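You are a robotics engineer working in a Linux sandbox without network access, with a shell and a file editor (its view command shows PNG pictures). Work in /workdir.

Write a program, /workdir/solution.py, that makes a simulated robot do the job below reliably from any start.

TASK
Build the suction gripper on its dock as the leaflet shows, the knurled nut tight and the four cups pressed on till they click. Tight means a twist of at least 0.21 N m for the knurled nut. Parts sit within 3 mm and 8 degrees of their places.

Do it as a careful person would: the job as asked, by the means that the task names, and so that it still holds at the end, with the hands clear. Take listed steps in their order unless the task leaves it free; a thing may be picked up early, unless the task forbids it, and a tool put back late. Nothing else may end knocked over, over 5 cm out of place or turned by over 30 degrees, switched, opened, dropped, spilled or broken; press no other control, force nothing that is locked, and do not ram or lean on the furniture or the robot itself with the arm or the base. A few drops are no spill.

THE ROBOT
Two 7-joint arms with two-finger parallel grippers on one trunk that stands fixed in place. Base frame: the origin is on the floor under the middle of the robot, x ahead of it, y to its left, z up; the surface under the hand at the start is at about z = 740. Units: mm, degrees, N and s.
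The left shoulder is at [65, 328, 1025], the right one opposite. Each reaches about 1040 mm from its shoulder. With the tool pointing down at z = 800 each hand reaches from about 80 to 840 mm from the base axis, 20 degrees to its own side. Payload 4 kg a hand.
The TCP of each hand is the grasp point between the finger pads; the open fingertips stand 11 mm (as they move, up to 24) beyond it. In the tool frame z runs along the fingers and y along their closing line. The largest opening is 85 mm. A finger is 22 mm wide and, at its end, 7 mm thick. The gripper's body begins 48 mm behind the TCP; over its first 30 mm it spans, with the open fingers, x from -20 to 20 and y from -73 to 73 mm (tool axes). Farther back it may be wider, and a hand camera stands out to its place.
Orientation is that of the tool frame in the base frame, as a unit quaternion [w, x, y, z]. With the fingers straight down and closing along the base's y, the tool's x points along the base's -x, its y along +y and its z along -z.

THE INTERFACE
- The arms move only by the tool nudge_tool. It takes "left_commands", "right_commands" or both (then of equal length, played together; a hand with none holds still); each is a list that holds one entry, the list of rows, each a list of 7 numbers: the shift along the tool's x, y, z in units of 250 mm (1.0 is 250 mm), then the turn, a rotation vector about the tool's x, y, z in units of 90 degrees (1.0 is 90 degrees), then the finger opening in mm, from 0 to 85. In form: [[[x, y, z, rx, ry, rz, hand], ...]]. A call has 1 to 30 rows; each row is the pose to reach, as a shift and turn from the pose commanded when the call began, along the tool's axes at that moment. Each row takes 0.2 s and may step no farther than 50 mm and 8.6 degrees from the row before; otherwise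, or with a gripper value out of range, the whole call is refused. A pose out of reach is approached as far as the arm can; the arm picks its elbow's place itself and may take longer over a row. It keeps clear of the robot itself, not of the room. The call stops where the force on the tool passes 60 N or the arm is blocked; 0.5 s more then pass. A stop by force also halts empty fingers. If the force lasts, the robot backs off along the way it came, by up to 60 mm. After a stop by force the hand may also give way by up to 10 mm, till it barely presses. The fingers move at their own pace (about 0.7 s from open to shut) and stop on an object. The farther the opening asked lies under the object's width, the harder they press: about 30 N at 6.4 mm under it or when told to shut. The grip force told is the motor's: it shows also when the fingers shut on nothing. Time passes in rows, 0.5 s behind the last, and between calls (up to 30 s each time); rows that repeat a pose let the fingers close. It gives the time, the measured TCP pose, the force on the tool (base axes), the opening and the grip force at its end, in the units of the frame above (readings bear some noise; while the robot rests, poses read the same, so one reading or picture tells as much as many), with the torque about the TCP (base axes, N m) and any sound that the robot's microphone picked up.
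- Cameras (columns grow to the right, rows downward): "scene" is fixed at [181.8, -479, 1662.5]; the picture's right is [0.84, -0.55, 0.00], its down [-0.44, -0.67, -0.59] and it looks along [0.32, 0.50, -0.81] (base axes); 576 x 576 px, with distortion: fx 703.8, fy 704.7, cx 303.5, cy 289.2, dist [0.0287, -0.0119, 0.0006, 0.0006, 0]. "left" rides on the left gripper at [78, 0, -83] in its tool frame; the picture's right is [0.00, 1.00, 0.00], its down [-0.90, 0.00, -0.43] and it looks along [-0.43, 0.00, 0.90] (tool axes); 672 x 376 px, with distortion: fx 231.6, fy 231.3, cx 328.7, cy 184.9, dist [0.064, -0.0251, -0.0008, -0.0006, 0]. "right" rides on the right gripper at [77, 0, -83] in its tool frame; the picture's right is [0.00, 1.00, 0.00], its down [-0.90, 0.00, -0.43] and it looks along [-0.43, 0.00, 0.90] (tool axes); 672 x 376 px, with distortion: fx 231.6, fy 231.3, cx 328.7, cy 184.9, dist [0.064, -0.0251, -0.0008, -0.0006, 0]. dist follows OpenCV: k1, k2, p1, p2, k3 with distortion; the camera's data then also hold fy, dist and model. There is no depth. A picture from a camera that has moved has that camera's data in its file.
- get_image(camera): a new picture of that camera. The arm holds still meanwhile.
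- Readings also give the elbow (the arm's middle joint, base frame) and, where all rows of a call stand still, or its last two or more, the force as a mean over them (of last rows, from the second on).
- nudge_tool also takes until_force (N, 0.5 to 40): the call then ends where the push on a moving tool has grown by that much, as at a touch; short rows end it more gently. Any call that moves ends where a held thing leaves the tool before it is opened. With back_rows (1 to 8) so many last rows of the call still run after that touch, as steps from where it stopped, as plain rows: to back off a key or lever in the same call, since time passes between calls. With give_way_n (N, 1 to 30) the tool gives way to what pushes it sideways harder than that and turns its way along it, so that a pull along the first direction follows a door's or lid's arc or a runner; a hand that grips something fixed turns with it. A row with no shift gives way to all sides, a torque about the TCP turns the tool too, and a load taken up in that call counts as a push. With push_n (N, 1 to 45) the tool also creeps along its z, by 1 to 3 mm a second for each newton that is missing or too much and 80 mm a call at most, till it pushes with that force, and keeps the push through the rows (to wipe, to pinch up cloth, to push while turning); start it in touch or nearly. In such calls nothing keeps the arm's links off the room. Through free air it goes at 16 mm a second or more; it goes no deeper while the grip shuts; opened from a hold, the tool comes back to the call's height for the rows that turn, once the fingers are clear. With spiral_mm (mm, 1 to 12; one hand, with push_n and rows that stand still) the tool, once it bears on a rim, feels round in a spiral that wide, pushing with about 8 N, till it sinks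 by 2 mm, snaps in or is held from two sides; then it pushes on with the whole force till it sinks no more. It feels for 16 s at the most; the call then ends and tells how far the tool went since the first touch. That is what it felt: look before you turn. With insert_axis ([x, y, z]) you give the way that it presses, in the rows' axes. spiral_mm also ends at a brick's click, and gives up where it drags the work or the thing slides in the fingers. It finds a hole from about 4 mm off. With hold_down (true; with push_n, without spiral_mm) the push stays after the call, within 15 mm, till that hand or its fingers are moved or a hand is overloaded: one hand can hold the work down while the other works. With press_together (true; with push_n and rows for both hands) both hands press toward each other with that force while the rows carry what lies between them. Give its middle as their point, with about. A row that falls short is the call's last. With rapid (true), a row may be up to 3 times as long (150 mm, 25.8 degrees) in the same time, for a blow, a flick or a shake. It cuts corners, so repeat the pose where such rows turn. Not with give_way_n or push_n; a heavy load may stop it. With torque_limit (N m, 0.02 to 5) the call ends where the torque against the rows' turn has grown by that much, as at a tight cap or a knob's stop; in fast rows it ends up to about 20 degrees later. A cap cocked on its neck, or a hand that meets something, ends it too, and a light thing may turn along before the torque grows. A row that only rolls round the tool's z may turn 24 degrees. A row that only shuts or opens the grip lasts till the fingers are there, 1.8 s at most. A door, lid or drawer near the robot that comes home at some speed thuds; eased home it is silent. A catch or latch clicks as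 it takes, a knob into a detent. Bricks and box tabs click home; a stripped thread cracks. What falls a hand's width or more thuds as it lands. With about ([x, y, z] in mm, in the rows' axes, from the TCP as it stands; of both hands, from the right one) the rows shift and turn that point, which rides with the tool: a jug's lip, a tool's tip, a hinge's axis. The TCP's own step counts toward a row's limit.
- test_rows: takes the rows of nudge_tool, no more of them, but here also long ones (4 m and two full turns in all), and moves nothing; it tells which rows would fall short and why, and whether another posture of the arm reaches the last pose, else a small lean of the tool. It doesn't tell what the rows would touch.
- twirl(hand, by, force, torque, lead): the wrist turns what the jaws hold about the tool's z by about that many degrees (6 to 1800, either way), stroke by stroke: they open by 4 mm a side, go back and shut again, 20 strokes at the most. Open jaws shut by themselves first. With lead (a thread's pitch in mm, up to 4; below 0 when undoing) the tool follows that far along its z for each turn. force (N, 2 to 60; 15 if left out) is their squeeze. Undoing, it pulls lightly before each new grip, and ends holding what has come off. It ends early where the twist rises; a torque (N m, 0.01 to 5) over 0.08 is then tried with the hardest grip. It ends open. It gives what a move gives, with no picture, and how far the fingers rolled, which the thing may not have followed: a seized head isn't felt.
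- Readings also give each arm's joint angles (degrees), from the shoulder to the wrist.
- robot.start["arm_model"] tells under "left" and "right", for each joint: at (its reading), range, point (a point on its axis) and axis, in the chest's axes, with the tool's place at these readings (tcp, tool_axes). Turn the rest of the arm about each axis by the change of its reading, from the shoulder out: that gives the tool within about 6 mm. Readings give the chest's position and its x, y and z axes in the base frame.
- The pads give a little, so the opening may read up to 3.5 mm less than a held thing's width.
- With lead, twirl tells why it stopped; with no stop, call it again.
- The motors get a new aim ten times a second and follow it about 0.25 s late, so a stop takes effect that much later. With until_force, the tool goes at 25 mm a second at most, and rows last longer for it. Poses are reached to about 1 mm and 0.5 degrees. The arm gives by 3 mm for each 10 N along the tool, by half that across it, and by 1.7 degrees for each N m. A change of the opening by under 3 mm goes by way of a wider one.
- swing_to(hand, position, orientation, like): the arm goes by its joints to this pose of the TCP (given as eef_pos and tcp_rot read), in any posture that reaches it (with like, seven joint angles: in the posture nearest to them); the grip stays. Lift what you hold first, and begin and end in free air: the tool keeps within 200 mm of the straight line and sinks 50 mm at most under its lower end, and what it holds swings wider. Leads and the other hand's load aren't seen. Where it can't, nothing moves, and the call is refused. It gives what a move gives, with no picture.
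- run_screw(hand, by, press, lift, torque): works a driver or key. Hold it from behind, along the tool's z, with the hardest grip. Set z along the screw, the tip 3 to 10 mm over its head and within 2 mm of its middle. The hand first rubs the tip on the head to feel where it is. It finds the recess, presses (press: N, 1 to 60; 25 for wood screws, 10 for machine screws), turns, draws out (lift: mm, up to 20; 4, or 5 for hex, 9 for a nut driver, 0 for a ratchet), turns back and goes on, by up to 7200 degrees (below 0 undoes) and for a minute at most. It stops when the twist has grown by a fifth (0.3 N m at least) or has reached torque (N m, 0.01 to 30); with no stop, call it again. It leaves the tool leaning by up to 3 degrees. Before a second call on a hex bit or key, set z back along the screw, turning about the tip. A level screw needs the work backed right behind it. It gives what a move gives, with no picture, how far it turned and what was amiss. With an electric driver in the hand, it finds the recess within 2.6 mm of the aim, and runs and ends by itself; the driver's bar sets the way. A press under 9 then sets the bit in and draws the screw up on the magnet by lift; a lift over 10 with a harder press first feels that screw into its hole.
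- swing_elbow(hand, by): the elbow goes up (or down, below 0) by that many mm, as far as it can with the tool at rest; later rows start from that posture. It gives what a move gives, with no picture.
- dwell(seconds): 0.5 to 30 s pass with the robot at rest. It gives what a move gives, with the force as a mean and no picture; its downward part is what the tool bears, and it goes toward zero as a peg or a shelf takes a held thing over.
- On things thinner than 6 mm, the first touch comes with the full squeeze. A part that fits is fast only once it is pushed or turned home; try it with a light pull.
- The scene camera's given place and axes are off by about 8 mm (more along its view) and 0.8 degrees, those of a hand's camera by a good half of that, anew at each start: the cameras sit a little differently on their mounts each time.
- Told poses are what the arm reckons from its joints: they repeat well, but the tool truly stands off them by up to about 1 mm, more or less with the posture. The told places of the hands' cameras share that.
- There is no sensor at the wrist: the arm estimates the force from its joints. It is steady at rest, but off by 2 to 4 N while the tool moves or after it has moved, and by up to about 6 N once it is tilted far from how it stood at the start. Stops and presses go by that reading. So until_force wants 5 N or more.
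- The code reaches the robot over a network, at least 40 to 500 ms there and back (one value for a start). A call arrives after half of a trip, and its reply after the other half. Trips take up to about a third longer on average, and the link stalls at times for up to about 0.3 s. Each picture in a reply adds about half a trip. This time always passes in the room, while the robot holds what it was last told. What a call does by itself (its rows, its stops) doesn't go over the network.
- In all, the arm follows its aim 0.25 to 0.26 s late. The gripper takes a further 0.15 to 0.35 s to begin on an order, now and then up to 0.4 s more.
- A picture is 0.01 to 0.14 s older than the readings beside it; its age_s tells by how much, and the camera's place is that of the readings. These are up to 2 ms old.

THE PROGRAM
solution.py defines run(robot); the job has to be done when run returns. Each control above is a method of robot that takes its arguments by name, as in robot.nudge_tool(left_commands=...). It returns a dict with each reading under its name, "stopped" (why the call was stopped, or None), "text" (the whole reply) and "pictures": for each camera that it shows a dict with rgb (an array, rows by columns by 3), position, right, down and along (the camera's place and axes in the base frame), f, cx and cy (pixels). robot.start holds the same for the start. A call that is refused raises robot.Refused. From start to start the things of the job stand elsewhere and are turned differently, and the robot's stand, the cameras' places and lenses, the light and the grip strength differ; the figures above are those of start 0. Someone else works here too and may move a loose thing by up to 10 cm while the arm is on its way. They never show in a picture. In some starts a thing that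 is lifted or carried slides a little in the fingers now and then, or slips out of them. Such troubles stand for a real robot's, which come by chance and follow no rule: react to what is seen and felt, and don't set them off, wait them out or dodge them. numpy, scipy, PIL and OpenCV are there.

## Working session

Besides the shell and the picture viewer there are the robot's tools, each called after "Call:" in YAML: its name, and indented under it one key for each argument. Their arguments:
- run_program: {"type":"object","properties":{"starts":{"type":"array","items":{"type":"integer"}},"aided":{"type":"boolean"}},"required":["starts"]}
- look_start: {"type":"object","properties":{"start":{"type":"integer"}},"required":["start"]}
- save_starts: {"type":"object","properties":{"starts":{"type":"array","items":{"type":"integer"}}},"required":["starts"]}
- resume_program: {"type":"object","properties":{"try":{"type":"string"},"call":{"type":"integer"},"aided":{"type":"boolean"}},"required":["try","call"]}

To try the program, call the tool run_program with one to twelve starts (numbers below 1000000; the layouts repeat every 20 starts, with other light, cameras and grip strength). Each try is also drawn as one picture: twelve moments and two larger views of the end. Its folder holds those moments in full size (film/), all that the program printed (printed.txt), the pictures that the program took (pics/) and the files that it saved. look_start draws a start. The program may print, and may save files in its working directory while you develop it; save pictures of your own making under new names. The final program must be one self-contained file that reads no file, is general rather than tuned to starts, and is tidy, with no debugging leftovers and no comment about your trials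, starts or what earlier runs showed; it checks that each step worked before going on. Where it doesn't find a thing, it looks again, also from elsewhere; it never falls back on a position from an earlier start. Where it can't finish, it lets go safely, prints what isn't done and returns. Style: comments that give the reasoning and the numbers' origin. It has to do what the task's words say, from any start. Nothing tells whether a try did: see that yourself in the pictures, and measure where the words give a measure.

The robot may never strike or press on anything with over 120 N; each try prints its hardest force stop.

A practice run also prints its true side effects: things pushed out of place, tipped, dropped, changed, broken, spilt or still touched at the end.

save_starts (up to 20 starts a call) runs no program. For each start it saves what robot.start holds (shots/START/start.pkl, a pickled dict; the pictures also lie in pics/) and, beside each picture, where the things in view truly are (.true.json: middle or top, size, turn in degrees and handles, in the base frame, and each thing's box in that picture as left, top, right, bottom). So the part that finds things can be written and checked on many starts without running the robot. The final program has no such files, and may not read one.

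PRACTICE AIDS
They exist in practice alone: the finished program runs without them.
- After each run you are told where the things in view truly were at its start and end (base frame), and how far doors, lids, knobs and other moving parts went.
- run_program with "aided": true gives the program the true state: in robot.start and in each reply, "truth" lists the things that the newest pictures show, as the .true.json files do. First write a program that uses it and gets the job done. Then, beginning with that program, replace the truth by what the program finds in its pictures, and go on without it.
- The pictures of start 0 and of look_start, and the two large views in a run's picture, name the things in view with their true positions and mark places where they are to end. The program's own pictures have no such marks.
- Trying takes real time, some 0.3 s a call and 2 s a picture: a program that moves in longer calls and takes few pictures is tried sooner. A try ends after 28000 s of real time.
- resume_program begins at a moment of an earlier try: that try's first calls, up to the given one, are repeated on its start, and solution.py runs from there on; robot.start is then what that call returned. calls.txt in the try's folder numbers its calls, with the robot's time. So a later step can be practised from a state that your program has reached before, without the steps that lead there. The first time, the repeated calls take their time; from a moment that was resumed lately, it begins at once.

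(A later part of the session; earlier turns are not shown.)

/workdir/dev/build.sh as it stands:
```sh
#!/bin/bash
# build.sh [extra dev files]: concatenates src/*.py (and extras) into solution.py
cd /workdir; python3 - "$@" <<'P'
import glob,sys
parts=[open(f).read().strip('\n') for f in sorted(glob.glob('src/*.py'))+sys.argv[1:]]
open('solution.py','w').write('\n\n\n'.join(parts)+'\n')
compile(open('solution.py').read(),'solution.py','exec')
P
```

```bash
cd /workdir && cat src/40_arm.py src/50_planning.py
```

```text
# ---------------------------------------------------------------- the arms

UPPER_ARM, FOREARM, WRIST_TO_TCP = 420.8, 314.3, 309.4  # from robot.start["arm_model"]
JOINT_SIGNS = {"left": np.array([-1, 1, 1, 1, 1, 1, 1]), "right": np.array([1, 1, -1, 1, -1, 1, -1])}
CRUISE = TABLE + 230  # a TCP this high carries any part over the rod


class Trouble(Exception):
    """Something that the program has no answer to."""


def pointing(yaw, lean=0.0):
    """Tool axes with the fingers down and the camera's side towards the heading yaw.

    A lean above 0 swings the hand's body away from that side, so that the camera rises.
    """
    return turn(Z, yaw) @ turn(Y, -lean) @ np.diag([1.0, -1.0, -1.0])


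def yaw_and_lean(hand):
    return heading(hand.R[:, 1]) + 90, float(np.degrees(np.arcsin(hand.R[2, 0])))


def overhead(point, height, yaw=0.0):
    """The hand's pose with its camera looking straight down on the point from this height over the table."""
    R = pointing(yaw, 25.4)
    return Pose(at_height(point, TABLE + height) - R @ CAMERA.p, R)


class Arm:
    def __init__(self, robot, side):
        self.robot, self.side, self.reply = robot, side, robot.start
        self.sign = 1 if side == "left" else -1
        self.shoulder = np.array(robot.start["chest position"]) + at_height(
            robot.start["arm_model"][side]["point"][0], 0)
        self.offset = np.zeros(3)
        self.pose, self.gap = self.measured(), 85.0
        self.camera = self.told_camera = self.pose.inverse() * told_pose(robot.start["pictures"][side])
        self.tint = np.zeros(2)
        self.park = overhead((350, self.sign * 500), 380)

    def read(self, name):
        return np.array(self.reply[f"{self.side}_{name}"], float)

    def measured(self):
        w, x, y, z = self.read("tcp_rot")
        return Pose(self.read("eef_pos") + self.offset, Rotation.from_quat([x, y, z, w]).as_matrix())

    @property
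    def opening(self):
        return float(self.read("finger_gap"))

    def joints(self, pose):
        """Joint angles for a pose with the elbow up (the links' 12 mm offsets left out), or None."""
        wrist = pose.p - WRIST_TO_TCP * pose.axis - self.shoulder
        far = norm(wrist)
        if not 260 < far < UPPER_ARM + FOREARM - 8:
            return None
        azimuth = heading(wrist)
        shoulder = np.degrees(np.arccos(wrist[2] / far)
                              - np.arccos((UPPER_ARM ** 2 - FOREARM ** 2 + far ** 2) / (2 * UPPER_ARM * far)))
        elbow = np.degrees(np.arccos((far ** 2 - UPPER_ARM ** 2 - FOREARM ** 2) / (2 * UPPER_ARM * FOREARM)))
        m = (turn(Z, azimuth) @ turn(Y, shoulder + elbow)).T @ pose.R * [-1, -1, 1]
        return np.array([azimuth, shoulder, 0, elbow, heading(m[:, 2]), np.degrees(np.arccos(m[2, 2])),
                         heading((-m[2, 0], m[2, 1]))])

    def reaches(self, pose, spare=10):
        """Whether the pose is in reach with some degrees to spare, clear of the trunk and the parked arm."""
        j, wrist = self.joints(pose), pose.p - WRIST_TO_TCP * pose.axis
        return (j is not None and abs(j[4]) < 130 - spare and 5 + spare < j[5] < 117 - spare / 2
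                and abs(j[6]) < 175 - spare and abs(j[0]) < 100 and wrist[0] > 290 - 0.8 * min(abs(wrist[1]), 200)
                and min(self.sign * wrist[1], self.sign * pose.p[1]) > -240)

    def between(self, start, goal):
        """The way from start to goal as a function of 0..1, turning the way round that the wrist allows."""
        roll = wrap(yaw_and_lean(goal)[0] - yaw_and_lean(start)[0])
        a, b = self.joints(start), self.joints(goal)
        if a is not None and b is not None and norm(goal.p - start.p) + abs(roll) > 30:
            roll += 360 * round(((b[0] - b[6]) - (a[0] - a[6]) - roll) / 360)
        rest = turn_between(start.R, turn(Z, -roll) @ goal.R)
        return lambda s: Pose(start.p + s * (goal.p - start.p), turn(Z, s * roll) @ start.R @ turn_by(s * rest))

    def steps(self, start, goal, pace):
        """Poses for the rows from start to goal, speeding up and slowing down over about two rows."""
        way = self.between(start, goal)
        turned = sum(norm(turn_between(way(s).R, way(s + 0.25).R)) for s in (0, 0.25, 0.5, 0.75))
        rows = max(norm(goal.p - start.p) / pace, turned / 8.0)
        sizes = np.ones(max(1, int(np.ceil(rows))))
        if norm(goal.p - start.p) > 25:
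            sizes = np.r_[0.5, np.ones(int(np.ceil(max(rows - 1, 0)))), 0.5, 0.2]
        return [way(s) for s in np.cumsum(sizes) / sizes.sum()]

    def move(self, *goals, pace=45.0, rest=0, gap=None, **options):
        """Goes through the goals in straight lines; pace is in mm a row. Returns why it stopped, or None."""
        self.gap = self.gap if gap is None else float(np.clip(gap, 0, 85))
        poses, last = [], self.pose
        for goal in goals:
            poses += self.steps(last, goal, pace)
            last = goal
        poses += [last] * rest
        while poses:
            rows = []
            for pose in poses[:30]:
                turned = turn_between(self.pose.R, pose.R)
                if norm(turned) > 165:
                    break
                rows.append([*(self.pose.local(pose.p) / 250).tolist(), *(turned / 90).tolist(), self.gap])
            self.reply = self.robot.nudge_tool(**{f"{self.side}_commands": [rows]}, **options)
            self.pose, poses = poses[len(rows) - 1], poses[len(rows):]
            stopped, now = self.reply["stopped"], self.measured()
            if not stopped and not options and "short" in self.reply["text"]:
                stopped = "fell short"
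            if stopped or "push_n" in options:
                self.pose = now
            if stopped:
                return stopped
        return None

    def grip(self, gap):
        self.move(rest=1, gap=gap)
        return self.opening

    def swing(self, goal):
        """Goes by the joints, into the posture with the elbow up."""
        x, y, z, w = Rotation.from_matrix(goal.R).as_quat().tolist()
        self.reply = self.robot.swing_to(hand=self.side, position=(goal.p - self.offset).tolist(),
                                         orientation=[w, x, y, z],
                                         like=(self.joints(goal) * JOINT_SIGNS[self.side]).tolist())
        self.pose = self.measured()

    def raise_elbow(self):
        """The elbow sinks sideways little by little, and the reach is reckoned with it up."""
        if abs(self.read("joint angles")[2]) > 20:
            self.reply = self.robot.swing_elbow(hand=self.side, by=300)
            self.pose = self.measured()

    def look(self):
        """A picture of this hand's camera. It also tells where the hand is, more finely than the readings."""
        picture = self.robot.get_image(camera=self.side)["pictures"][self.side]
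        hand = told_pose(picture) * self.told_camera.inverse()
        self.offset, self.pose = self.offset + hand.p - self.measured().p, hand
        return View(picture, hand, self.opening, self.camera, self.tint)
# ---------------------------------------------------------------- room for the hand

HEADROOM = 3.0  # under the hand; heights are known to about 1 mm
MARGINS = {9: 0.0, 5: 0.4, 3: 1.2, 2: 2.5}  # room beside the hand in mm, and the cost of having no more


@cache
def underside(opening, width, lean):
    """Points on what faces down of a hand that shuts from the opening to the width, at yaw 0."""
    # The parts behind the fingers are given 3 mm more, since a small turn of the hand moves them.
    fingers = [Block(*box) for gap in (opening, width) for box in finger_boxes(gap)]
    body = [Block(low - 3, high + 3) for low, high in hand_boxes(opening)[len(fingers) // 2:]]
    points = np.vstack([block.skin(3) for block in fingers] + [block.skin(6) for block in body])
    R = pointing(0, lean)
    covered = np.any([block.inside(points - R[2], 0.01) for block in fingers + body], 0)
    return points[~covered] @ R.T


def hand_points(hand, opening, width):
    yaw, lean = yaw_and_lean(hand)
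    return underside(round(opening), round(width), round(lean)) @ turn(Z, yaw).T + hand.p


class Terrain:
    """The height of the things over each square millimetre of the table."""

    def __init__(self, things):
        self.maps = {0: np.zeros(np.multiply(Room.CELLS, int(Room.CELL)), np.uint8)}
        hulls = [hull for thing in things if thing.kind != "leaflet" for hull in thing.hulls]
        for leaflet in (thing for thing in things if thing.kind == "leaflet"):
            hulls += [leaflet.pose(Block((0, -215, z), (2, 215, z + 5)).corners) for z in range(0, 305, 5)]
        for hull in sorted(hulls, key=lambda hull: hull[:, 2].max()):
            outline = cv2.convexHull(np.int32((hull[:, 1::-1] - Room.CORNER[::-1]) * 16))
            cv2.fillConvexPoly(self.maps[0], outline, int(min(round(hull[:, 2].max() - TABLE), 255)), shift=4)

    def rise(self, points, margin):
        """How far the points have to rise to have headroom over all that lies within the margin beside them."""
        if margin not in self.maps:
            disc = cv2.getStructuringElement(cv2.MORPH_ELLIPSE, (2 * margin + 1,) * 2)
            self.maps[margin] = cv2.dilate(self.maps[0], disc)
        heights = self.maps[margin]
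        row, column = (points[:, :2] - (Room.CORNER - 0.5)).astype(int).T
        return float((heights.take(row * heights.shape[1] + column, mode="clip") - points[:, 2]).max()) + TABLE + HEADROOM

    def fit(self, points, most_rise=0.0):
        """The cost of coming straight down to the points or a little short of them, and how far short."""
        options = []
        for margin, cost in reversed(MARGINS.items()):
            rise = max(self.rise(points, margin), 0)
            if rise > most_rise + 0.01:
                break
            options.append((cost + 0.08 * rise, rise))
        return min(options, default=(np.inf, 0))


# ---------------------------------------------------------------- ways to hold a part

# Stretches of a part's axis beside which the pads can bear: from, to, the width there, and the opening that
# passes over the part with about 5 mm a side. The crosses are taken at the hub, between their arms.
ZONES = {"sleeve": [(0, 46, 50, 60)], "ring": [(0, 18.7, 54, 64)], "manifold": [(2, 31, 52.8, 66)],
         "filter": [(0, 18, 16, 26)], "stem": [(16, 38, 14, 25), (8, 16, 23.2, 33)],
         "retainer": [(5, 17.5, 28.2, 39)], "nut": [(0, 14.6, 31, 41)],
         "cup": [(30, 35.5, 41, 50), (17, 24.8, 36.4, 50)]}
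# How far over its seat a part may be let go: the palm meets the rod, or the fingers the manifold, before the
# part is home, and it slides down the column or the port from there. The nut's thread starts 10 mm up.
SLIDES = {"sleeve": 42, "ring": 24, "filter": 22, "nut": 9}

Hold = namedtuple("Hold", "part contact width opening cost")  # part: its pose in the hand
Pick = namedtuple("Pick", "cost arm part hand hold")
Plan = namedtuple("Plan", "cost pick put step")  # put: the hand's pose at the end; step: None on the table


def part_axes(kind, yaw, tilt):
    """A part's axes when its y or its diagonal lies along the closing line of a hand at this yaw."""
    return tipped(yaw, tilt) @ turn(Z, 0 if kind in ROUND else 45)


@cache
def all_holds(kind, angle):
    """The holds, best first, in which the hand's lean and the part's tilt add up to the angle."""
    R, holds = pointing(0).T @ part_axes(kind, 0, angle), []
    shifts = np.array([(x, 0, z) for x in np.arange(-21, 22, 1.5) for z in np.arange(-25, 25, 1.0)])
    for first, last, width, opening in ZONES[kind]:
        along = np.linspace(first, last, 41)
        origins = shifts + fingertips(width) * Z - (first + last) / 2 * R[:, 2]
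        line = origins[:, None] + along[:, None] * R[:, 2] - fingertips(width) * Z
        on_pad = (np.abs(line[..., 0]) < 10) & (line[..., 2] < -1) & (line[..., 2] > -36)
        for origin, points, on in zip(origins, line, on_pad):
            borne = on.mean() * (last - first)
            if borne >= 5:
                # Good is a long line of contact, near the pad's middle line and 11 mm behind its tip.
                x, _, z = points[on].mean(0)
                holds.append(Hold(Pose(origin, R), np.array([x, 0, z + fingertips(width)]), width, opening,
                                  4 / borne + abs(x) / 7 + abs(z + 11) / 15))
    return sorted(holds, key=lambda hold: hold.cost)


def clear_of_hand(kind, hold):
    """Whether nothing of the part but where it is gripped comes within 1 mm of the hand."""
    skin = hold.part(SHAPES[kind].skin)
    boxes = hand_boxes(hold.width + (1 if kind in ROUND else 3))[:, :, None] + np.array([[[-1, 0, -1]], [[1, 0, 1]]])
    return not np.all((skin > boxes[:, 0]) & (skin < boxes[:, 1]), -1).any()


@cache
def useful_holds(kind, lean, tilt, new_tilt):
    """The best hold that keeps the hand off the table before and after, and others higher up or to a side."""
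    def over_foot(hold, lean):
        R = pointing(0, lean)
        foot = (hold.part.p + SHAPES[kind].points @ hold.part.R.T) @ R[2]
        return underside(round(hold.opening), round(hold.width), round(lean))[:, 2].min() - foot.min()

    found, least = [], {-1: HEADROOM, 0: HEADROOM, 1: HEADROOM}
    for hold in all_holds(kind, lean + tilt):
        side = int(np.clip(hold.contact[0] / 4, -1, 1))
        if over_foot(hold, lean) >= least[side] and over_foot(hold, lean + tilt - new_tilt) >= 0 \
                and (kind in ROUND or not side) and clear_of_hand(kind, hold):
            found.append(hold)
            least[side] = over_foot(hold, lean) + max(1.9, SHAPES[kind].height / 15)
    return found


# ---------------------------------------------------------------- what to do next


class Planner:
    """Works out, from what is known of the room, which hand takes which part how and where to."""

    def __init__(self, room, arms):
        self.room, self.arms = room, arms
        self.out_of_the_way = []  # where parts stand that can wait there for their turn

    @staticmethod
    def effort(arm, hand):
        """The cost of a pose for an arm: infinite if it, or the height to travel at, is out of reach."""
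        if not (arm.reaches(hand) and arm.reaches(Pose(at_height(hand.p, CRUISE), hand.R))):
            return np.inf
        return (abs(arm.joints(hand)[6]) / 165) ** 4 + max(apart(hand.p, arm.shoulder) - 500, 0) / 300

    @staticmethod
    def sides(part):
        """The ways to come at a part: its origin, the hand's yaw, and the part's tilt towards the camera."""
        if part.lies:
            ends = [(part.pose.p, part.yaw)]
            if part.kind in EITHER_WAY_UP:
                ends.append((part.pose(part.solid.height * Z), part.yaw + 180))
            return [(origin, yaw + 90 - 90 * way, way * round(part.pose.tilt)) for origin, yaw in ends for way in (1, -1)]
        if part.kind in ROUND:
            return [(part.pose.p, yaw, 0 if part.stands else 180) for yaw in range(0, 360, 10)]
        return [(part.pose.p, part.yaw + yaw, 0) for yaw in (45, 135, 225, 315)]

    def picks(self, part, terrain, leans, turn_to=None):
        """Ways to take the part and then hold it at the tilt turn_to, best first, each with its lean by then."""
        options = []
        for (origin, yaw, tilt), lean in itertools.product(self.sides(part), leans):
            tilt = -180 if tilt == 180 and lean > 0 else tilt
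            new_tilt = tilt if turn_to is None else np.sign(tilt) * turn_to
            new_lean, frame = lean + tilt - new_tilt, Pose(origin, part_axes(part.kind, yaw, tilt))
            for hold in useful_holds(part.kind, lean, tilt, new_tilt) if abs(new_lean) <= 60 else ():
                options.append((hold.cost + (abs(lean) + abs(new_lean)) / 30, frame, hold, new_lean))
        best, bound = {}, np.inf
        for cost, frame, hold, new_lean in sorted(options, key=lambda option: option[0]):
            if cost > bound:
                break
            hand = frame * hold.part.inverse()
            cost += terrain.fit(hand_points(hand, hold.opening, hold.width))[0]
            for arm in self.arms if cost < bound else ():
                # A hand that already hovers there has just seen the part, and is best left as it is.
                total = (cost + self.effort(arm, hand) + min(apart(arm.pose.p, hand.p), 150) / 300
                         + min(norm(turn_between(arm.pose.R, hand.R)), 25) / 80)
                if total < best.get((arm, id(hold), new_lean), (np.inf,))[0]:
                    best[arm, id(hold), new_lean] = Pick(total, arm, part, hand, hold)
                    bound = min(bound, total + 1.0)
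        return sorted(((pick, key[2]) for key, pick in best.items()), key=lambda entry: entry[0].cost)

    def puts(self, pick, lean, yaws, place, terrain, most_rise):
        """The poses of the hand, with their costs, that bring the part to place(its axes)."""
        for yaw in yaws:
            hand = place(pointing(yaw, lean) @ pick.hold.part.R) * pick.hold.part.inverse()
            cost = self.effort(pick.arm, hand) + abs(wrap(yaw - yaw_and_lean(pick.hand)[0])) / 400
            if cost < np.inf:
                tight, rise = terrain.fit(hand_points(hand, pick.hold.opening, pick.hold.width), most_rise)
                if tight < np.inf:
                    yield cost + tight, hand.shifted(rise * Z)

    def mounting(self, part, step, things):
        """The best plan that takes a standing part straight to its seat among these things, or None."""
        if not part.stands:
            return None
        terrain, seat = Terrain([thing for thing in things if thing is not part]), self.room.seat(step)
        yaws = range(0, 360, 10) if part.kind in ROUND else seat.yaw + np.arange(45, 360, 90)
        best = Plan(np.inf, None, None, None)
        # The nut is run down by the wrist, so the tool must stand along the rod.
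        for pick, lean in self.picks(part, terrain, (0,) if part.kind == "nut" else (0, -12, 12)):
            if pick.cost < best.cost:
                for cost, hand in self.puts(pick, lean, yaws, lambda R: Pose(seat.p, R), terrain,
                                            SLIDES.get(part.kind, 0)):
                    if pick.cost + cost < best.cost:
                        best = Plan(pick.cost + cost, pick, hand, step)
        return best if best.pick else None

    def free_spots(self, part, terrain):
        """Places on the bare table with room all round, best first: roomy, near the part and easy to reach."""
        room = ndimage.distance_transform_edt(terrain.maps[0][::5, ::5] == 0) * Room.CELL
        room = np.minimum(room, self.room.inland - 10) - part.solid.span / 2
        cells = np.argwhere(room[::5, ::5] > 35) * 5
        spots, room = cells * Room.CELL + Room.CORNER, room[tuple(cells.T)]
        from_dock, from_part = (np.linalg.norm(spots - thing.middle[:2], axis=1)
                                for thing in (self.room.one("dock"), part))
        stretch = np.min([np.linalg.norm(spots - arm.shoulder[:2], axis=1) for arm in self.arms], 0)
        cost = np.maximum(90 - room, 0) / 25 + (from_part + from_dock) / 500 + np.abs(stretch - 470) / 100
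        cost[(from_dock < 190) | (from_part < 40) | (stretch > 620)] = np.inf
        return [spots[i] for i in np.argsort(cost)[:40] if cost[i] < np.inf]

    @staticmethod
    def leans(kind):
        """Past 57 degrees the hand's camera or its back would meet the table."""
        return (0, *range(-57, 58, 6)) if kind in ROUND else range(-24, 25, 12)

    def setting_down(self, pick, lean, terrain):
        """The best plan that sets a part on a free spot, lying only in a way that lets it be stood up."""
        kind, solid = pick.part.kind, pick.part.solid
        for spot in self.free_spots(pick.part, terrain):
            for cost, hand in sorted(self.puts(pick, lean, range(0, 360, 20), lambda R: resting(solid, spot, R, TABLE),
                                               terrain, HEADROOM + 0.5), key=lambda entry: entry[0]):
                there = Thing(kind, hand * pick.hold.part)
                if cost < 1.5 and (not there.lies or self.picks(there, terrain, self.leans(kind), 0)):
                    return Plan(pick.cost + cost, pick, hand, None)
        return None

    def shifting(self, part):
        """A plan that takes a part to a free spot, if it can be done so also a step nearer to standing."""
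        terrain = Terrain(self.room.others(part))
        # The hand can turn a part by 110 degrees at most, so one on its head is first laid on its side.
        turns = [] if part.stands else [0] if part.lies else [round(LOOKS[part.kind].tilts[-2])]
        for turn_to in turns + [None]:
            for pick, lean in self.picks(part, terrain, self.leans(part.kind), turn_to)[:8]:
                plan = self.setting_down(pick, lean, terrain)
                if plan:
                    return plan
        return None

    def freeing(self, part):
        """A plan that shifts the part, or first a neighbour that makes it hard to get at."""
        def ease(*gone):
            picks = self.picks(part, Terrain(self.room.others(part, *gone)), self.leans(part.kind))
            return picks[0][0].cost if picks else np.inf

        near = [other for other in self.room.loose() if other is not part
                and apart(other.middle, part.middle) < 70 + (other.solid.span + part.solid.span) / 2]
        near.sort(key=lambda other: apart(other.middle, part.middle))
        now = ease()
        first = [other for other in near if ease(other) < now - 1.5] if now > 4.5 else []
        return next(filter(None, map(self.shifting, first + [part] + near)), None)

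    def clearing(self, radius):
        """A plan that shifts a part from within this radius of the dock, where the gripper would bar the way."""
        room = self.room
        for part in sorted(room.loose(), key=lambda part: apart(part.middle, room.one("dock").middle)):
            last = [step for step in STEPS if step.kind == part.kind][-1]
            before = STEPS[:STEPS.index(last)]
            if (len(before) > 2 and apart(part.middle, room.one("dock").middle) < radius
                    and not any(apart(part.middle, point) < 3 for point in self.out_of_the_way)):
                gone = {step.kind for step in before} - {part.kind}
                plan = self.mounting(part, last, [thing for thing in room.things if thing.kind not in gone]
                                     + [Thing(step.kind, room.seat(step)) for step in before])
                plan = None if plan and plan.pick.cost < 3.5 else self.freeing(part)
                if plan:
                    return plan
                self.out_of_the_way.append(part.middle)
        return None

    def next_move(self, step):
        """The plan that brings the step nearer, or None."""
        def cheapest(plans):
            return min(filter(None, plans), key=lambda plan: plan.cost, default=None)

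        # The dock's plate is cleared before the sleeve goes on, and a hand's width round it before the manifold.
        parts = [part for part in self.room.loose() if part.kind == step.kind]
        return (self.clearing({"sleeve": 80, "manifold": 175}.get(step.kind, 0))
                or cheapest(self.mounting(part, step, self.room.things) for part in parts)
                or cheapest(map(self.freeing, parts)))
```

```bash
cd /workdir && cat src/60_job.py dev/dbg.py
```

```text
# ---------------------------------------------------------------- the job

SURVEY = [(350, 500), (680, 400), (680, 130), (350, 170)]  # each arm's camera over its half of the table
HOVER = 70.0  # over a grasp, where the camera has the part and its neighbours in sight
TOUCH = 8.0  # N; the force reading wanders by up to 4 N on the move
NUT_TORQUE = 0.35  # N m; 0.21 is asked for, and the wrist's reading is rough


class Job:
    def __init__(self, robot):
        self.robot, self.room = robot, Room()
        self.arms = [Arm(robot, side) for side in ("left", "right")]
        self.planner = Planner(self.room, self.arms)
        self.pick, self.held = None, None  # the part in hand: how it was taken, and its pose in the hand

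    # ------------------------------------------------------------ getting about

    def body(self, arm, hand, gap):
        """Points of the hand at this pose, at its present opening and the coming one, and of its load."""
        if self.pick and self.pick.arm is arm:
            hold = self.pick.hold
            return np.vstack([hand_points(hand, hold.opening, hold.width), (hand * self.held)(self.pick.part.solid.skin)])
        return hand_points(hand, max(gap, arm.opening), min(gap, arm.opening))

    def route(self, arm, goals, gap, terrain):
        """The corners of a way through the goals, as low as leaves 15 mm under the hand and its load."""
        corners = [arm.pose] + goals
        poses = [pose for a, b in zip(corners, corners[1:]) for pose in [a] + arm.steps(a, b, 15)]
        needs = [pose.p[2] + terrain.rise(self.body(arm, pose, gap), 9) + 12 for pose in poses]
        height = max([need for need, pose in zip(needs, poses) if need > pose.p[2]], default=0)
        corners = [arm.pose] + [Pose(at_height(pose.p, max(pose.p[2], height)), pose.R) for pose in corners] + goals[-1:]
        return [b for a, b in zip(corners, corners[1:]) if norm(b.p - a.p) + norm(turn_between(a.R, b.R)) > 0.01]

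    def travel(self, arm, goal, gap=None):
        """Takes the hand to the goal over all that is in the way. Returns why it stopped short, or None."""
        for other in self.arms:
            if other is not arm and goal is not arm.park and apart(other.pose.p, other.park.p) > 20:
                self.go(other, other.park)
        gap = arm.gap if gap is None else gap
        if apart(arm.pose.p, goal.p) < 6 and norm(turn_between(arm.pose.R, goal.R)) < 4:
            return arm.move(goal, rest=2, gap=gap)
        terrain = Terrain(self.room.things)
        # Where the straight way leaves the arm's reach, the hand comes upright before the shoulder and turns there.
        middle = np.array([470, arm.sign * 250, CRUISE])
        upright = [Pose(middle, pointing(yaw_and_lean(pose)[0])) for pose in (arm.pose, goal)]
        for goals in ([goal], [upright[0], goal], [upright[1], goal], upright + [goal]):
            corners = self.route(arm, goals, gap, terrain)
            if all(arm.reaches(pose, 2) for a, b in zip([arm.pose] + corners, corners) for pose in arm.steps(a, b, 30)):
                break
        stopped = arm.move(*corners, rest=2, gap=gap)
        if not stopped and goal.p[2] > TABLE + 80:
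            arm.raise_elbow()
        return stopped

    def go(self, arm, goal, gap=None):
        stopped = self.travel(arm, goal, gap)
        if stopped:
            raise Trouble(f"the {arm.side} arm stopped on its way: {stopped}")

    def clear_pose(self, arm, hand, gap):
        """The pose, raised if need be till the hand is well clear of everything."""
        return hand.shifted(max(Terrain(self.room.things).rise(self.body(arm, hand, gap), 9) + 12, 0) * Z)

    # ------------------------------------------------------------ taking stock

    def survey(self):
        """Looks the table over, finds how each camera truly sits, and finds the things."""
        room, views = self.room, {}
        for arm in self.arms:
            arm.swing(arm.park)
        for arm in self.arms:
            views[arm] = []
            for x, y in SURVEY:
                arm.move(overhead((x, arm.sign * y), 380), rest=2)
                views[arm].append(arm.look())
            arm.move(arm.park)
            arm.tint, arm.camera = table_tint(views[arm]), camera_from_pads(views[arm], arm.camera)
            for view in views[arm]:
                view.adjust(arm.camera, arm.tint)
        everything = sum(views.values(), [])
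        room.map_table(everything)
        room.discover_missing(everything, FIXTURES)
        for arm in self.arms:
            arm.camera = camera_from_things(views[arm], arm.camera, room)
            for view in views[arm]:
                view.adjust(arm.camera, arm.tint)
        for thing in room.things:
            room.replace(thing, best_of([room.refine(everything, thing, room.others(thing))]) or thing)
        room.discover_missing(everything)
        for part in room.loose():
            if part.merit < 0.9 and part in room.things:
                self.look_over(part.middle, part)
        self.search(("dock", *ZONES))
        if not room.one("dock"):
            raise Trouble("the dock is nowhere to be seen")
        dock = room.one("dock")
        room.replace(dock, Thing("dock", Pose(dock.pose.p, turn(Z, wrap(dock.yaw, 90)))))

    def look_over(self, point, part=None, height=300):
        """Takes a picture of a place from above with whichever hand gets there best."""
        options = [(self.planner.effort(arm, hand) + apart(arm.pose.p, hand.p) / 500 + abs(yaw) / 100 + back / 50, arm, hand)
                   for arm in self.arms for yaw in (0, -30, 30, -60, 60) for back in (30, 90, 150)
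                   for hand in [overhead(at_height(point, 0) - back * towards(yaw), height, yaw)]]
        cost, arm, hand = min(options, key=lambda option: option[0])
        if cost < np.inf:
            self.go(arm, self.clear_pose(arm, hand, 85), 85)
            view = arm.look()
            self.room.discover_missing([view], FIXTURES[2:])
            self.room.update(view, part)

    def search(self, kinds, first=()):
        """Looks from place after place till all things of these kinds are accounted for."""
        places = [(x, y * way) for x, way in ((540, 1), (330, -1), (750, 1)) for y in range(-500, 701, 240)]
        for point in [*first, *places]:
            if not any(self.room.missing(kind) for kind in kinds):
                break
            self.look_over(point)

    # ------------------------------------------------------------ taking a part and putting it down

    def sight(self, pick):
        """Looks at a part from over the place where it is to be gripped."""
        arm, hand = pick.arm, pick.hand.shifted(HOVER * Z)
        wide = Terrain(self.room.things).rise(hand_points(hand, 85, pick.hold.opening), 9) < -10
        self.go(arm, hand, 85 if wide else pick.hold.opening)
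        self.room.update(arm.look(), pick.part)
        if self.room.missing(pick.part.kind):
            self.look_over(pick.part.middle)

    def take(self, pick):
        """Comes straight down round the part and grips it. Returns whether it is in the hand."""
        arm, hold = pick.arm, pick.hold
        self.go(arm, pick.hand.shifted(HOVER * Z), hold.opening)
        if abs(arm.opening - hold.opening) > 2:
            arm.grip(hold.opening)
        if not arm.move(pick.hand, pace=5, rest=1, until_force=TOUCH + 2) and abs(arm.grip(0) - hold.width) < 3.5:
            # The pads bring the part to the middle between them; otherwise it is where it stood.
            off = (arm.measured().inverse() * pick.hand).p * [1, 0, 1]
            self.pick, self.held = pick, hold.part.shifted(off)
            self.room.replace(pick.part, None)
            return True
        self.let_go(arm, hold.opening)
        return False

    def let_go(self, arm, opening):
        """Opens the fingers and draws the hand straight up."""
        self.pick = self.held = None
        if arm.gap != opening:
            arm.grip(opening)
        arm.move(arm.pose.shifted(HOVER * Z), pace=25, rest=2)

    def still_held(self):
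        """Whether the part is still between the fingers; if it fell, it is looked for."""
        arm, kind = self.pick.arm, self.pick.part.kind
        if arm.opening > self.pick.hold.width - 8:
            return True
        print(f"The {kind} slipped out of the fingers.")
        places = [arm.pose.p, self.pick.part.middle]
        self.pick = self.held = None
        self.search((kind,), places)
        return False

    def carry(self, goal):
        stopped = self.travel(self.pick.arm, goal)
        if stopped:
            self.pick.arm.grip(0)
        if not self.still_held():
            return False
        if stopped:
            raise Trouble(f"the {self.pick.arm.side} arm stopped on its way: {stopped}")
        return True

    def see_in_hand(self, view):
        """Finds how the part sits in the fingers. Returns how far it has slid there, in mm at its ends."""
        hold, solid, before = self.pick.hold, self.pick.part.solid, self.held

        def held(x):
            return Pose(hold.contact + x[:3], turn_by((0, x[3], x[4]))) * before.shifted(-hold.contact)

        targets = [(view, solid, lambda x: view.hand * held(x), view.cover([]))]
        spread = np.array([0.7, 0.4, 0.6, 1.5, 1e-3 if self.pick.part.kind in ROUND else 1])
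        x, support = fit_edges(targets, spread)
        start = likeliest(targets, grid(np.arange(-7.5, 8, 1.5), [0], np.arange(-4, 14), np.arange(-24, 25, 6), [0]))
        slid, better = fit_edges(targets, spread * 2, (3, 2, 2, 1.5, 1), start=start)
        if better > 1.25 * support + 0.03:
            x = slid
        self.held = held(x)
        ends = np.array([0 * Z, solid.height * Z])
        return float(np.linalg.norm(self.held(ends) - before(ends), axis=1).max())

    def set_down(self, put):
        """Puts the part on the table, where the plan has it."""
        arm, kind, solid = self.pick.arm, self.pick.part.kind, self.pick.part.solid
        if not self.carry(put.shifted(35 * Z)):
            return
        self.see_in_hand(arm.look())
        hand = Pose(put.p, put.R)
        rise = max(TABLE + 0.3 - Thing(kind, hand * self.held).foot,
                   Terrain(self.room.things).rise(hand_points(hand, self.pick.hold.opening, self.pick.hold.width), 2) - 1)
        arm.move(hand.shifted(rise * Z), pace=4, rest=1, until_force=TOUCH)
        there = Thing(kind, arm.measured() * self.held)
        tilt = min(LOOKS[kind].tilts, key=lambda tilt: abs(tilt - there.pose.tilt))
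        there = self.room.replace(None, Thing(kind, resting(solid, there.middle, tipped(there.yaw, tilt), TABLE)))
        self.let_go(arm, self.pick.hold.opening)
        self.room.update(arm.look(), there)
        self.search((kind,), [there.middle])

    # ------------------------------------------------------------ putting a part on the dock

    def aim(self, plan):
        """Sees the part and its seat in one picture. Returns the hand's pose that puts the one on the other."""
        arm, step = self.pick.arm, plan.step
        view = arm.look()
        self.see_in_hand(view)
        seat = self.room.refit_gripper(view, step, [Thing(step.kind, view.hand * self.held)]) or self.room.seat(step)
        R = view.hand.R
        if step.kind not in ROUND:
            R = turn(Z, wrap(seat.yaw - (view.hand * self.held).yaw, 90)) @ R
        return Pose(seat.p - R @ self.held.p, R)

    def lower(self, step, seated, short):
        """Lowers the part to so far short of its seat. Returns whether it got there, and a cup clicked."""
        arm = self.pick.arm
        beyond = 0 if step.kind in SLIDES else 3 if step.kind == "cup" else 1.5
        goal = seated.shifted((short - beyond) * Z)
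        allowed = short + (4 if step.kind == "nut" else 2.5)
        arm.move(seated.shifted((step.entry - step.seat + 4) * Z), pace=5, rest=1)
        for force in (TOUCH, TOUCH + 6):
            arm.move(goal, pace=2.5, until_force=force)
            if arm.measured().p[2] - seated.p[2] < allowed and (step.kind != "cup" or arm.reply.get("heard")):
                return True
        return False

    def tighten(self, seated):
        """Runs the nut down its thread of 1.5 mm pitch till the wrist feels the torque."""
        arm = self.pick.arm
        for _ in range(6):
            arm.reply = self.robot.twirl(hand=arm.side, by=1080, force=15, torque=NUT_TORQUE, lead=1.5)
            arm.pose, arm.gap = arm.measured(), arm.opening
            if "rose to the torque" in arm.reply["text"]:
                return True
        return False

    def insert(self, plan):
        """Puts the part in hand on the dock and lets go. Returns whether it is home."""
        arm, step, opening = self.pick.arm, plan.step, self.pick.hold.opening
        short = max((plan.put * self.pick.hold.part).p[2] - TABLE - step.seat, SLIDES["nut"] * (step.kind == "nut"))
        hover = plan.put.shifted((TABLE + step.entry + 10 - (plan.put * self.held).p[2]) * Z)
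        for _ in range(3):
            if not self.carry(hover):
                return False
            seated = self.aim(plan)
            if self.lower(step, seated, short):
                break
            hover = Pose(at_height(arm.pose.p, hover.p[2]), arm.pose.R)
        else:
            raise Trouble(f"the {step.kind} does not go on")
        if step.kind == "nut" and not self.tighten(seated):
            raise Trouble("the nut does not get tight")
        self.let_go(arm, opening)
        self.room.mount(step)
        view = arm.look()
        return True

    # ------------------------------------------------------------ step by step

    def do(self, step):
        sighted = None
        for _ in range(60):
            if not any(part.kind == step.kind for part in self.room.loose()):
                self.search((step.kind,))
            plan = self.planner.next_move(step)
            if not plan:
                raise Trouble(f"no {step.kind} is to be seen where a hand can get at it")
            pick = plan.pick
            if not (sighted and sighted.arm is pick.arm and apart(sighted.part.middle, pick.part.middle) < 12
                    and apart(pick.arm.pose.p, pick.hand.p) < 30):
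                self.sight(pick)
                sighted = pick
                continue
            sighted = None
            if self.take(pick):
                if not plan.step:
                    self.set_down(plan.put)
                elif self.insert(plan):
                    return
        raise Trouble(f"the {step.kind} could not be brought to its place")

    def finish(self):
        for arm in self.arms:
            self.travel(arm, arm.park, 85)


def run(robot):
    job = Job(robot)
    try:
        job.survey()
        for step in STEPS:
            job.do(step)
    except (Trouble, robot.Refused) as trouble:
        print("Stopped:", trouble)
    job.finish()
import pickle,time,sys,traceback,json
np.set_printoptions(precision=2,suppress=True,linewidth=200)
AB={'marker sleeve':'sleeve','bumper ring':'ring','manifold':'manifold','stem retainer':'retainer','bronze filter':'filter','cup stem':'stem','knurled nut':'nut','suction cup':'cup'}
class D: n=0; t=0; calls=0; truth=None; log=open('log.txt','w'); t0=time.time(); job=None
def log(*a):
    print('%6.1f c%d'%(D.t,D.calls),*a,file=D.log,flush=True)
class Spy:
    def __init__(s,robot): s.robot=robot; s.start=robot.start; s.Refused=robot.Refused
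    def __getattr__(s,name):
        f=getattr(s.robot,name)
        def g(**k):
            r=f(**k); D.calls+=1; D.t=r.get('t',D.t)
            if name=='get_image': D.P=r['pictures'][k['camera']]; D.truth=r.get('truth')
            elif name!='test_rows':
                side=k.get('hand') or ('left' if 'left_commands' in k else 'right')
                ex={a:b for a,b in r.items() if not a.startswith(('left','right','chest','stopped')) and a not in('t','text','pictures','truth')}
                if r['stopped'] or ex or 'short' in r['text'] or name!='nudge_tool' or len(k)>1:
                    log('     ',name,{a:b for a,b in k.items() if a in('until_force','push_n','spiral_mm','by')},np.array(r[side+'_eef_pos']),'F',np.array(r[side+'_force']),'gap',r[side+'_finger_gap'],'j',np.round(r[side+'_joint angles']).astype(int),ex or '',(r['stopped'] or '')[:150],[l[:200] for l in r['text'].split('\n') if 'short' in l or 'spiral' in l or 'twist' in l] or '')
            return r
        return g
_look=Arm.look
def _look_and_save(self):
    v=_look(self); D.n+=1; Q=dict(D.P); Q['rgb']=cv2.imencode('.png',np.asarray(Q['rgb']))[1]; j=D.job
    Q.update(gap=v.gap,hand=(v.hand.p,v.hand.R),camera=(self.camera.p,self.camera.R),tint=self.tint,side=self.side,truth=D.truth,
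             things=[(t.kind,t.pose.p,t.pose.R) for t in j.room.things],mounted={tuple(s):j.room.things.index(t) for s,t in j.room.mounted.items()},twist=j.room.twist,
             held=j.held and (j.pick.part.kind,j.held.p,j.held.R,j.pick.hold.contact,j.pick.hold.width))
    v.name='v%03d'%D.n; pickle.dump(Q,open(v.name+'.pkl','wb')); log('   look',v.name,self.side,v.hand.p,'gap',v.gap)
    return v
Arm.look=_look_and_save
def true_of(t):
    c=[u for u in D.truth or [] if AB.get(u['name'])==t.kind]
    u=min(c,key=lambda u:norm(np.array(u['centre'])-t.middle),default=None)
    return '' if u is None else 'TRUE %s tilt %s err %s'%(u['centre'],u['tilt'],(t.middle-u['centre']).round(1))
def desc(t): return '%s %s tilt %.1f yaw %.1f m%.2f'%(t.kind,t.middle.round(1),t.pose.tilt,t.yaw,t.merit)
def wrapm(cls,name,before=None,after=None):
    f=getattr(cls,name)
    def g(self,*a,**k):
        t0=time.time(); b=before(self,*a,**k) if before else None
        r=f(self,*a,**k)
        if after: after(self,r,b,time.time()-t0,*a,**k)
        return r
    setattr(cls,name,g)
def showplan(self,plan,b,dt,step):
    if not plan: return log('PLAN none',step)
    k=plan.pick; y,l=yaw_and_lean(k.hand); y2,l2=yaw_and_lean(plan.put); e=Thing(k.part.kind,plan.put*k.hold.part)
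    log('PLAN %s %s %s t%.0f c%.1f/%.1f y%.0f l%.0f w%.0f tip%.1f -> %s y%.0f l%.0f (%.1fs)'%(k.arm.side[0],k.part.kind,k.part.middle.round(1),k.part.pose.tilt,k.cost,plan.cost,wrap(y),l,k.hold.width,k.hold.part.local(fingertips(k.hold.width)*Z)[2],'port %s +%.1f'%(step.port,e.foot-740-plan.step.seat) if plan.step else '%s t%.0f +%.1f'%(e.middle[:2].round(),e.pose.tilt,e.foot-740),wrap(y2),l2,dt))
wrapm(Planner,'next_move',None,showplan)
def upd(self,r,b,dt,view,part=None):
    for t in self.things:
        if t not in b:
            o=min((u for u in b if u.kind==t.kind),key=lambda u:apart(u.middle,t.middle),default=None)
            if o is None or o is part or apart(o.middle,t.middle)>3 or abs(o.pose.tilt-t.pose.tilt)>10: log('    now',desc(t),'moved %.1f'%apart(o.middle,t.middle) if o else 'new',true_of(t))
    for o in b:
        if o not in self.things and not any(t.kind==o.kind and apart(t.middle,o.middle)<6 for t in self.things): log('    GONE',desc(o),true_of(o))
wrapm(Room,'update',lambda self,*a,**k:list(self.things),upd)
def inhand(self,r,b,dt,view):
    t=Thing(self.pick.part.kind,view.hand*self.held); log('    in hand',r,(self.held.p-b.p),turn_between(b.R,self.held.R),'%.1fs'%dt,true_of(t))
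wrapm(Job,'see_in_hand',lambda self,view:self.held,inhand)
wrapm(Room,'refit_gripper',lambda self,v,step,f:self.seat(step),lambda self,r,b,dt,v,step,f:log('    seat',r and (r.p,r.p-b.p,'yaw %.2f twist %.2f'%(r.yaw,self.twist)),'%.1fs'%dt))
wrapm(Job,'take',None,lambda self,r,b,dt,pick:log('  take',r,'gap',pick.arm.opening,r and self.held.p-pick.hold.part.p))
wrapm(Job,'lower',None,lambda self,r,b,dt,step,seated,short:log('  lower',step.kind,r,'off',self.pick and self.pick.arm.measured().p-seated.p,'short %.1f'%short))
wrapm(Job,'search',lambda self,kinds,first=():[k for k in kinds if self.room.missing(k)] and log('SEARCH',[k for k in kinds if self.room.missing(k)]))
def surveyed(self,r,b,dt):
    for a in self.arms: log(a.side,a.camera.p-CAMERA.p,turn_between(CAMERA.R,a.camera.R),a.tint)
    for t in self.room.things: log('  ',desc(t))
    log('survey real %.0f s'%dt)
wrapm(Job,'survey',None,surveyed)
def save_state(self,step):
    r=self.room; pp=lambda P:(P.p,P.R); log('==== STEP',STEPS.index(step),tuple(step),'real %.0f'%(time.time()-D.t0))
    pickle.dump(dict(step=STEPS.index(step),calls=D.calls,t=D.t,inland=r.inland,twist=r.twist,things=[(t.kind,pp(t.pose),t.merit) for t in r.things],mounted={STEPS.index(s):r.things.index(t) for s,t in r.mounted.items()},
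        arms=[dict(shoulder=a.shoulder,offset=a.offset,pose=pp(a.pose),gap=a.gap,camera=pp(a.camera),told_camera=pp(a.told_camera),tint=a.tint) for a in self.arms]),open('state%02d.pkl'%STEPS.index(step),'wb'))
wrapm(Job,'do',save_state)
RESUME=None
_init=Job.__init__
def _init2(self,robot):
    D.job=self
    if RESUME:
        st=pickle.load(open('/workdir/start0_state.pkl' if 0 else RESUME,'rb')); s0=pickle.load(open('/workdir/shots/0/start.pkl','rb'))
        robot.start=dict(robot.start,arm_model=s0['arm_model'],pictures=s0['pictures'])
    _init(self,Spy(robot))
    if RESUME:
        r=self.room; r.inland,r.twist=st['inland'],st['twist']
        for k,p,m in st['things']: r.things.append(Thing(k,Pose(*p))); r.things[-1].merit=m
        r.mounted={STEPS[i]:r.things[j] for i,j in st['mounted'].items()}; D.calls=st['calls']
        for a,d in zip(self.arms,st['arms']):
            for k,v in d.items(): setattr(a,k,Pose(*v) if isinstance(v,tuple) else v)
        self.survey=lambda:None; do=self.do; self.do=lambda step:None if STEPS.index(step)<st['step'] else do(step)
Job.__init__=_init2
_run=run
def run(robot):
    try: _run(robot)
    except Exception: log(traceback.format_exc()); print(traceback.format_exc()[-600:])
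    log('END real %.0f cpu %.0f'%(time.time()-D.t0,time.process_time()))
```

```bash
cd /workdir && dev/build.sh dev/dbg.py && ls runs && cat dev/tools.py
```

```text
002_start0
003_start0
004_start0
005_start0
006_start0
007_start0
008_start0
009_start0
009_start1
009_start2
009_start3
009_start4
009_start5
009_start6
009_start7
009_start8
009_start9
010_start10
010_start11
010_start12
010_start13
010_start14
010_start15
010_start16
010_start17
010_start18
010_start19
import glob,pickle,json,sys,os,time
SRC=''.join(open(f).read()+'\n\n' for f in sorted(glob.glob('/workdir/src/*.py')))
exec(compile(SRC,'src','exec'))
np.set_printoptions(precision=2,suppress=True,linewidth=200)
def loadpic(f):
    if f.endswith('.png'):
        P=json.load(open(f[:-4]+'.json')); P['rgb']=cv2.imread(f)[:,:,::-1].copy(); return P
    d=pickle.load(open(f,'rb')); d=d if 'rgb' in d else list(d['pictures'].values())[0]
    if d['rgb'].ndim<3: d['rgb']=cv2.imdecode(d['rgb'],1)
    return d
def loadview(f,camera=None,tint=(0,0.1),told=None):
    P=loadpic(f)
    if 'hand' in P: v=View(P,Pose(*P['hand']),P['gap'],camera or Pose(*P['camera']),P['tint'])
    else: v=View(P,told_pose(P)*(told or CAMERA).inverse(),P.get('gap',85),camera or CAMERA,tint)
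    v.name=os.path.basename(f)[:-4]; v.side=P.get('side'); v.P=P; return v
def crop(v,things,centre,half,S=5,dots=True,gam=0.8,label=None,step=None):
    c=np.round(v.project(np.array(centre,float))).astype(int)
    M=np.array([[S,0,-S*(c[0]-half)],[0,S,-S*(c[1]-half)]],float); n=int(2*half*S)
    im=cv2.warpAffine(v.rgb,M,(n,n),flags=cv2.INTER_CUBIC); im=(255*(im/255.)**gam).astype(np.uint8)
    if dots:
        for sol,pose in things:
            p,_=sol.visible_edges(pose.local(v.eye),step or norm(v.eye-pose.p)/v.focal[0]*2.5)
            for u in (v.project(pose(p))-(c-half))*S:
                cv2.circle(im,(int(u[0]*16),int(u[1]*16)),14,(255,0,255),-1,cv2.LINE_AA,4)
    if label: cv2.putText(im,str(label),(3,14),0,0.5,(255,255,0),1)
    return im
def sheet(ims,cols,out='/workdir/tmp/m.png'):
    h=max(i.shape[0] for i in ims); w=max(i.shape[1] for i in ims)
    ims=[np.pad(i,((0,h-i.shape[0]),(0,w-i.shape[1]),(0,0))) for i in ims]
    while len(ims)%cols: ims.append(np.zeros_like(ims[0]))
    cv2.imwrite(out,np.vstack([np.hstack(ims[i:i+cols]) for i in range(0,len(ims),cols)])[:,:,::-1])
def survey_views(s):
    fs=sorted(glob.glob('/workdir/runs/0%s_start%d/v*.pkl'%('09' if s<10 else '10',s)))
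    return [loadview(f,told=CAMERA.shifted((-2.45,0.7,3.85)) if s==18 and i<4 else None) for i,f in enumerate(fs)]
def truth(s):
    return json.load(open('/workdir/runs/0%s_start%d/truth.json'%('09' if s<10 else '10',s)))
AB={'marker sleeve':'sleeve','bumper ring':'ring','manifold':'manifold','stem retainer':'retainer','bronze filter':'filter','cup stem':'stem','knurled nut':'nut','suction cup':'cup'}
```

Call:
run_program:
  starts: [0,2]
  aided: true

```text
start 0: the program ran to its end; ended at 440 s after 171 calls; force stops 0; side effects: none; picture: runs/011_start0/film.png
truly, at the start (base frame, mm): marker sleeve middle [444.0, 233.0, 763.0], turned 104.0 degrees; bumper ring middle [380.0, 368.0, 749.0], turned 128.0 degrees; manifold middle [446.0, 526.0, 756.0], turned -58.0 degrees; stem retainer middle [592.0, 257.0, 749.0], turned -36.0 degrees; bronze filter middle [574.0, 110.0, 749.0], turned 14.0 degrees; cup stem middle [354.0, 157.0, 765.0], turned 39.0 degrees; bronze filter middle [409.0, 83.0, 749.0], turned -122.0 degrees; cup stem middle [749.0, -193.0, 765.0], turned -125.0 degrees; bronze filter middle [649.0, -41.0, 749.0], turned -30.0 degrees; cup stem middle [632.0, 110.0, 765.0], turned -88.0 degrees; bronze filter middle [664.0, -86.0, 749.0], turned 41.0 degrees; cup stem middle [487.0, 75.0, 765.0], turned 48.0 degrees; knurled nut middle [384.0, 216.0, 747.0], turned -97.0 degrees; suction cup middle [612.0, 47.0, 758.0], turned 142.0 degrees; suction cup middle [378.0, -112.0, 758.0], turned 147.0 degrees; suction cup middle [575.0, -290.0, 758.0], turned -114.0 degrees
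truly, at the end (base frame, mm): marker sleeve middle [486.0, 150.0, 785.0], turned 107.0 degrees; bumper ring middle [487.0, 149.0, 817.0], turned 125.0 degrees; manifold middle [487.0, 150.0, 844.0], turned -88.0 degrees; stem retainer middle [592.0, 257.0, 749.0], turned -36.0 degrees; cup stem middle [313.0, 408.0, 750.0], turned -141.0 degrees; bronze filter middle [486.0, 203.0, 862.0], turned -111.0 degrees; cup stem middle [749.0, -193.0, 765.0], turned -125.0 degrees; bronze filter middle [488.0, 96.0, 862.0], turned -14.0 degrees; cup stem middle [632.0, 110.0, 765.0], turned -88.0 degrees; bronze filter middle [433.0, 147.0, 863.0], turned 47.0 degrees; cup stem middle [539.0, 152.0, 876.0], turned 44.0 degrees; knurled nut middle [384.0, 216.0, 747.0], turned -97.0 degrees; suction cup middle [612.0, 47.0, 758.0], turned 142.0 degrees; suction cup middle [378.0, -112.0, 758.0], turned 147.0 degrees; suction cup middle [575.0, -290.0, 758.0], turned -114.0 degrees; suction cup middle [480.0, -289.0, 758.0], turned 40.0 degrees
Stopped: the stem does not go on

start 2: the program ran to its end; ended at 98 s after 31 calls; force stops 0; side effects: none; picture: runs/011_start2/film.png
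truly, at the start (base frame, mm): marker sleeve middle [433.0, 136.0, 763.0], turned -98.0 degrees; bumper ring middle [344.0, 34.0, 749.0], turned -99.0 degrees; manifold middle [610.0, 390.0, 756.0], turned 87.0 degrees; stem retainer middle [575.0, 150.0, 749.0], turned -47.0 degrees; bronze filter middle [577.0, -231.0, 763.0], turned 6.0 degrees; cup stem middle [590.0, -96.0, 765.0], turned -100.0 degrees; bronze filter middle [649.0, -385.0, 749.0], turned 15.0 degrees; cup stem middle [333.0, -152.0, 765.0], turned 49.0 degrees; bronze filter middle [555.0, -490.0, 749.0], turned -160.0 degrees; cup stem middle [658.0, -239.0, 765.0], turned 90.0 degrees; bronze filter middle [677.0, -183.0, 749.0], turned -158.0 degrees; cup stem middle [390.0, -277.0, 765.0], turned 13.0 degrees; knurled nut middle [355.0, -50.0, 747.0], turned 149.0 degrees; suction cup middle [377.0, -367.0, 758.0], turned 101.0 degrees; suction cup middle [605.0, 8.0, 758.0], turned 86.0 degrees; suction cup middle [495.0, -420.0, 772.0], turned 56.0 degrees
truly, at the end (base frame, mm): marker sleeve middle [453.0, 59.0, 763.0], turned -87.0 degrees; bumper ring middle [344.0, 34.0, 749.0], turned -99.0 degrees; manifold middle [610.0, 390.0, 756.0], turned 87.0 degrees; stem retainer middle [575.0, 150.0, 749.0], turned -47.0 degrees; bronze filter middle [577.0, -231.0, 763.0], turned 6.0 degrees; cup stem middle [590.0, -96.0, 765.0], turned -100.0 degrees; bronze filter middle [649.0, -385.0, 749.0], turned 15.0 degrees; cup stem middle [333.0, -152.0, 765.0], turned 49.0 degrees; bronze filter middle [555.0, -490.0, 749.0], turned -160.0 degrees; cup stem middle [658.0, -239.0, 765.0], turned 90.0 degrees; bronze filter middle [677.0, -183.0, 749.0], turned -158.0 degrees; cup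 stem middle [390.0, -277.0, 765.0], turned 13.0 degrees; knurled nut middle [355.0, -50.0, 747.0], turned 149.0 degrees; suction cup middle [377.0, -367.0, 758.0], turned 101.0 degrees; suction cup middle [605.0, 8.0, 758.0], turned 86.0 degrees; suction cup middle [495.0, -420.0, 772.0], turned 56.0 degrees
Stopped: the left arm stopped on its way: fell short
```

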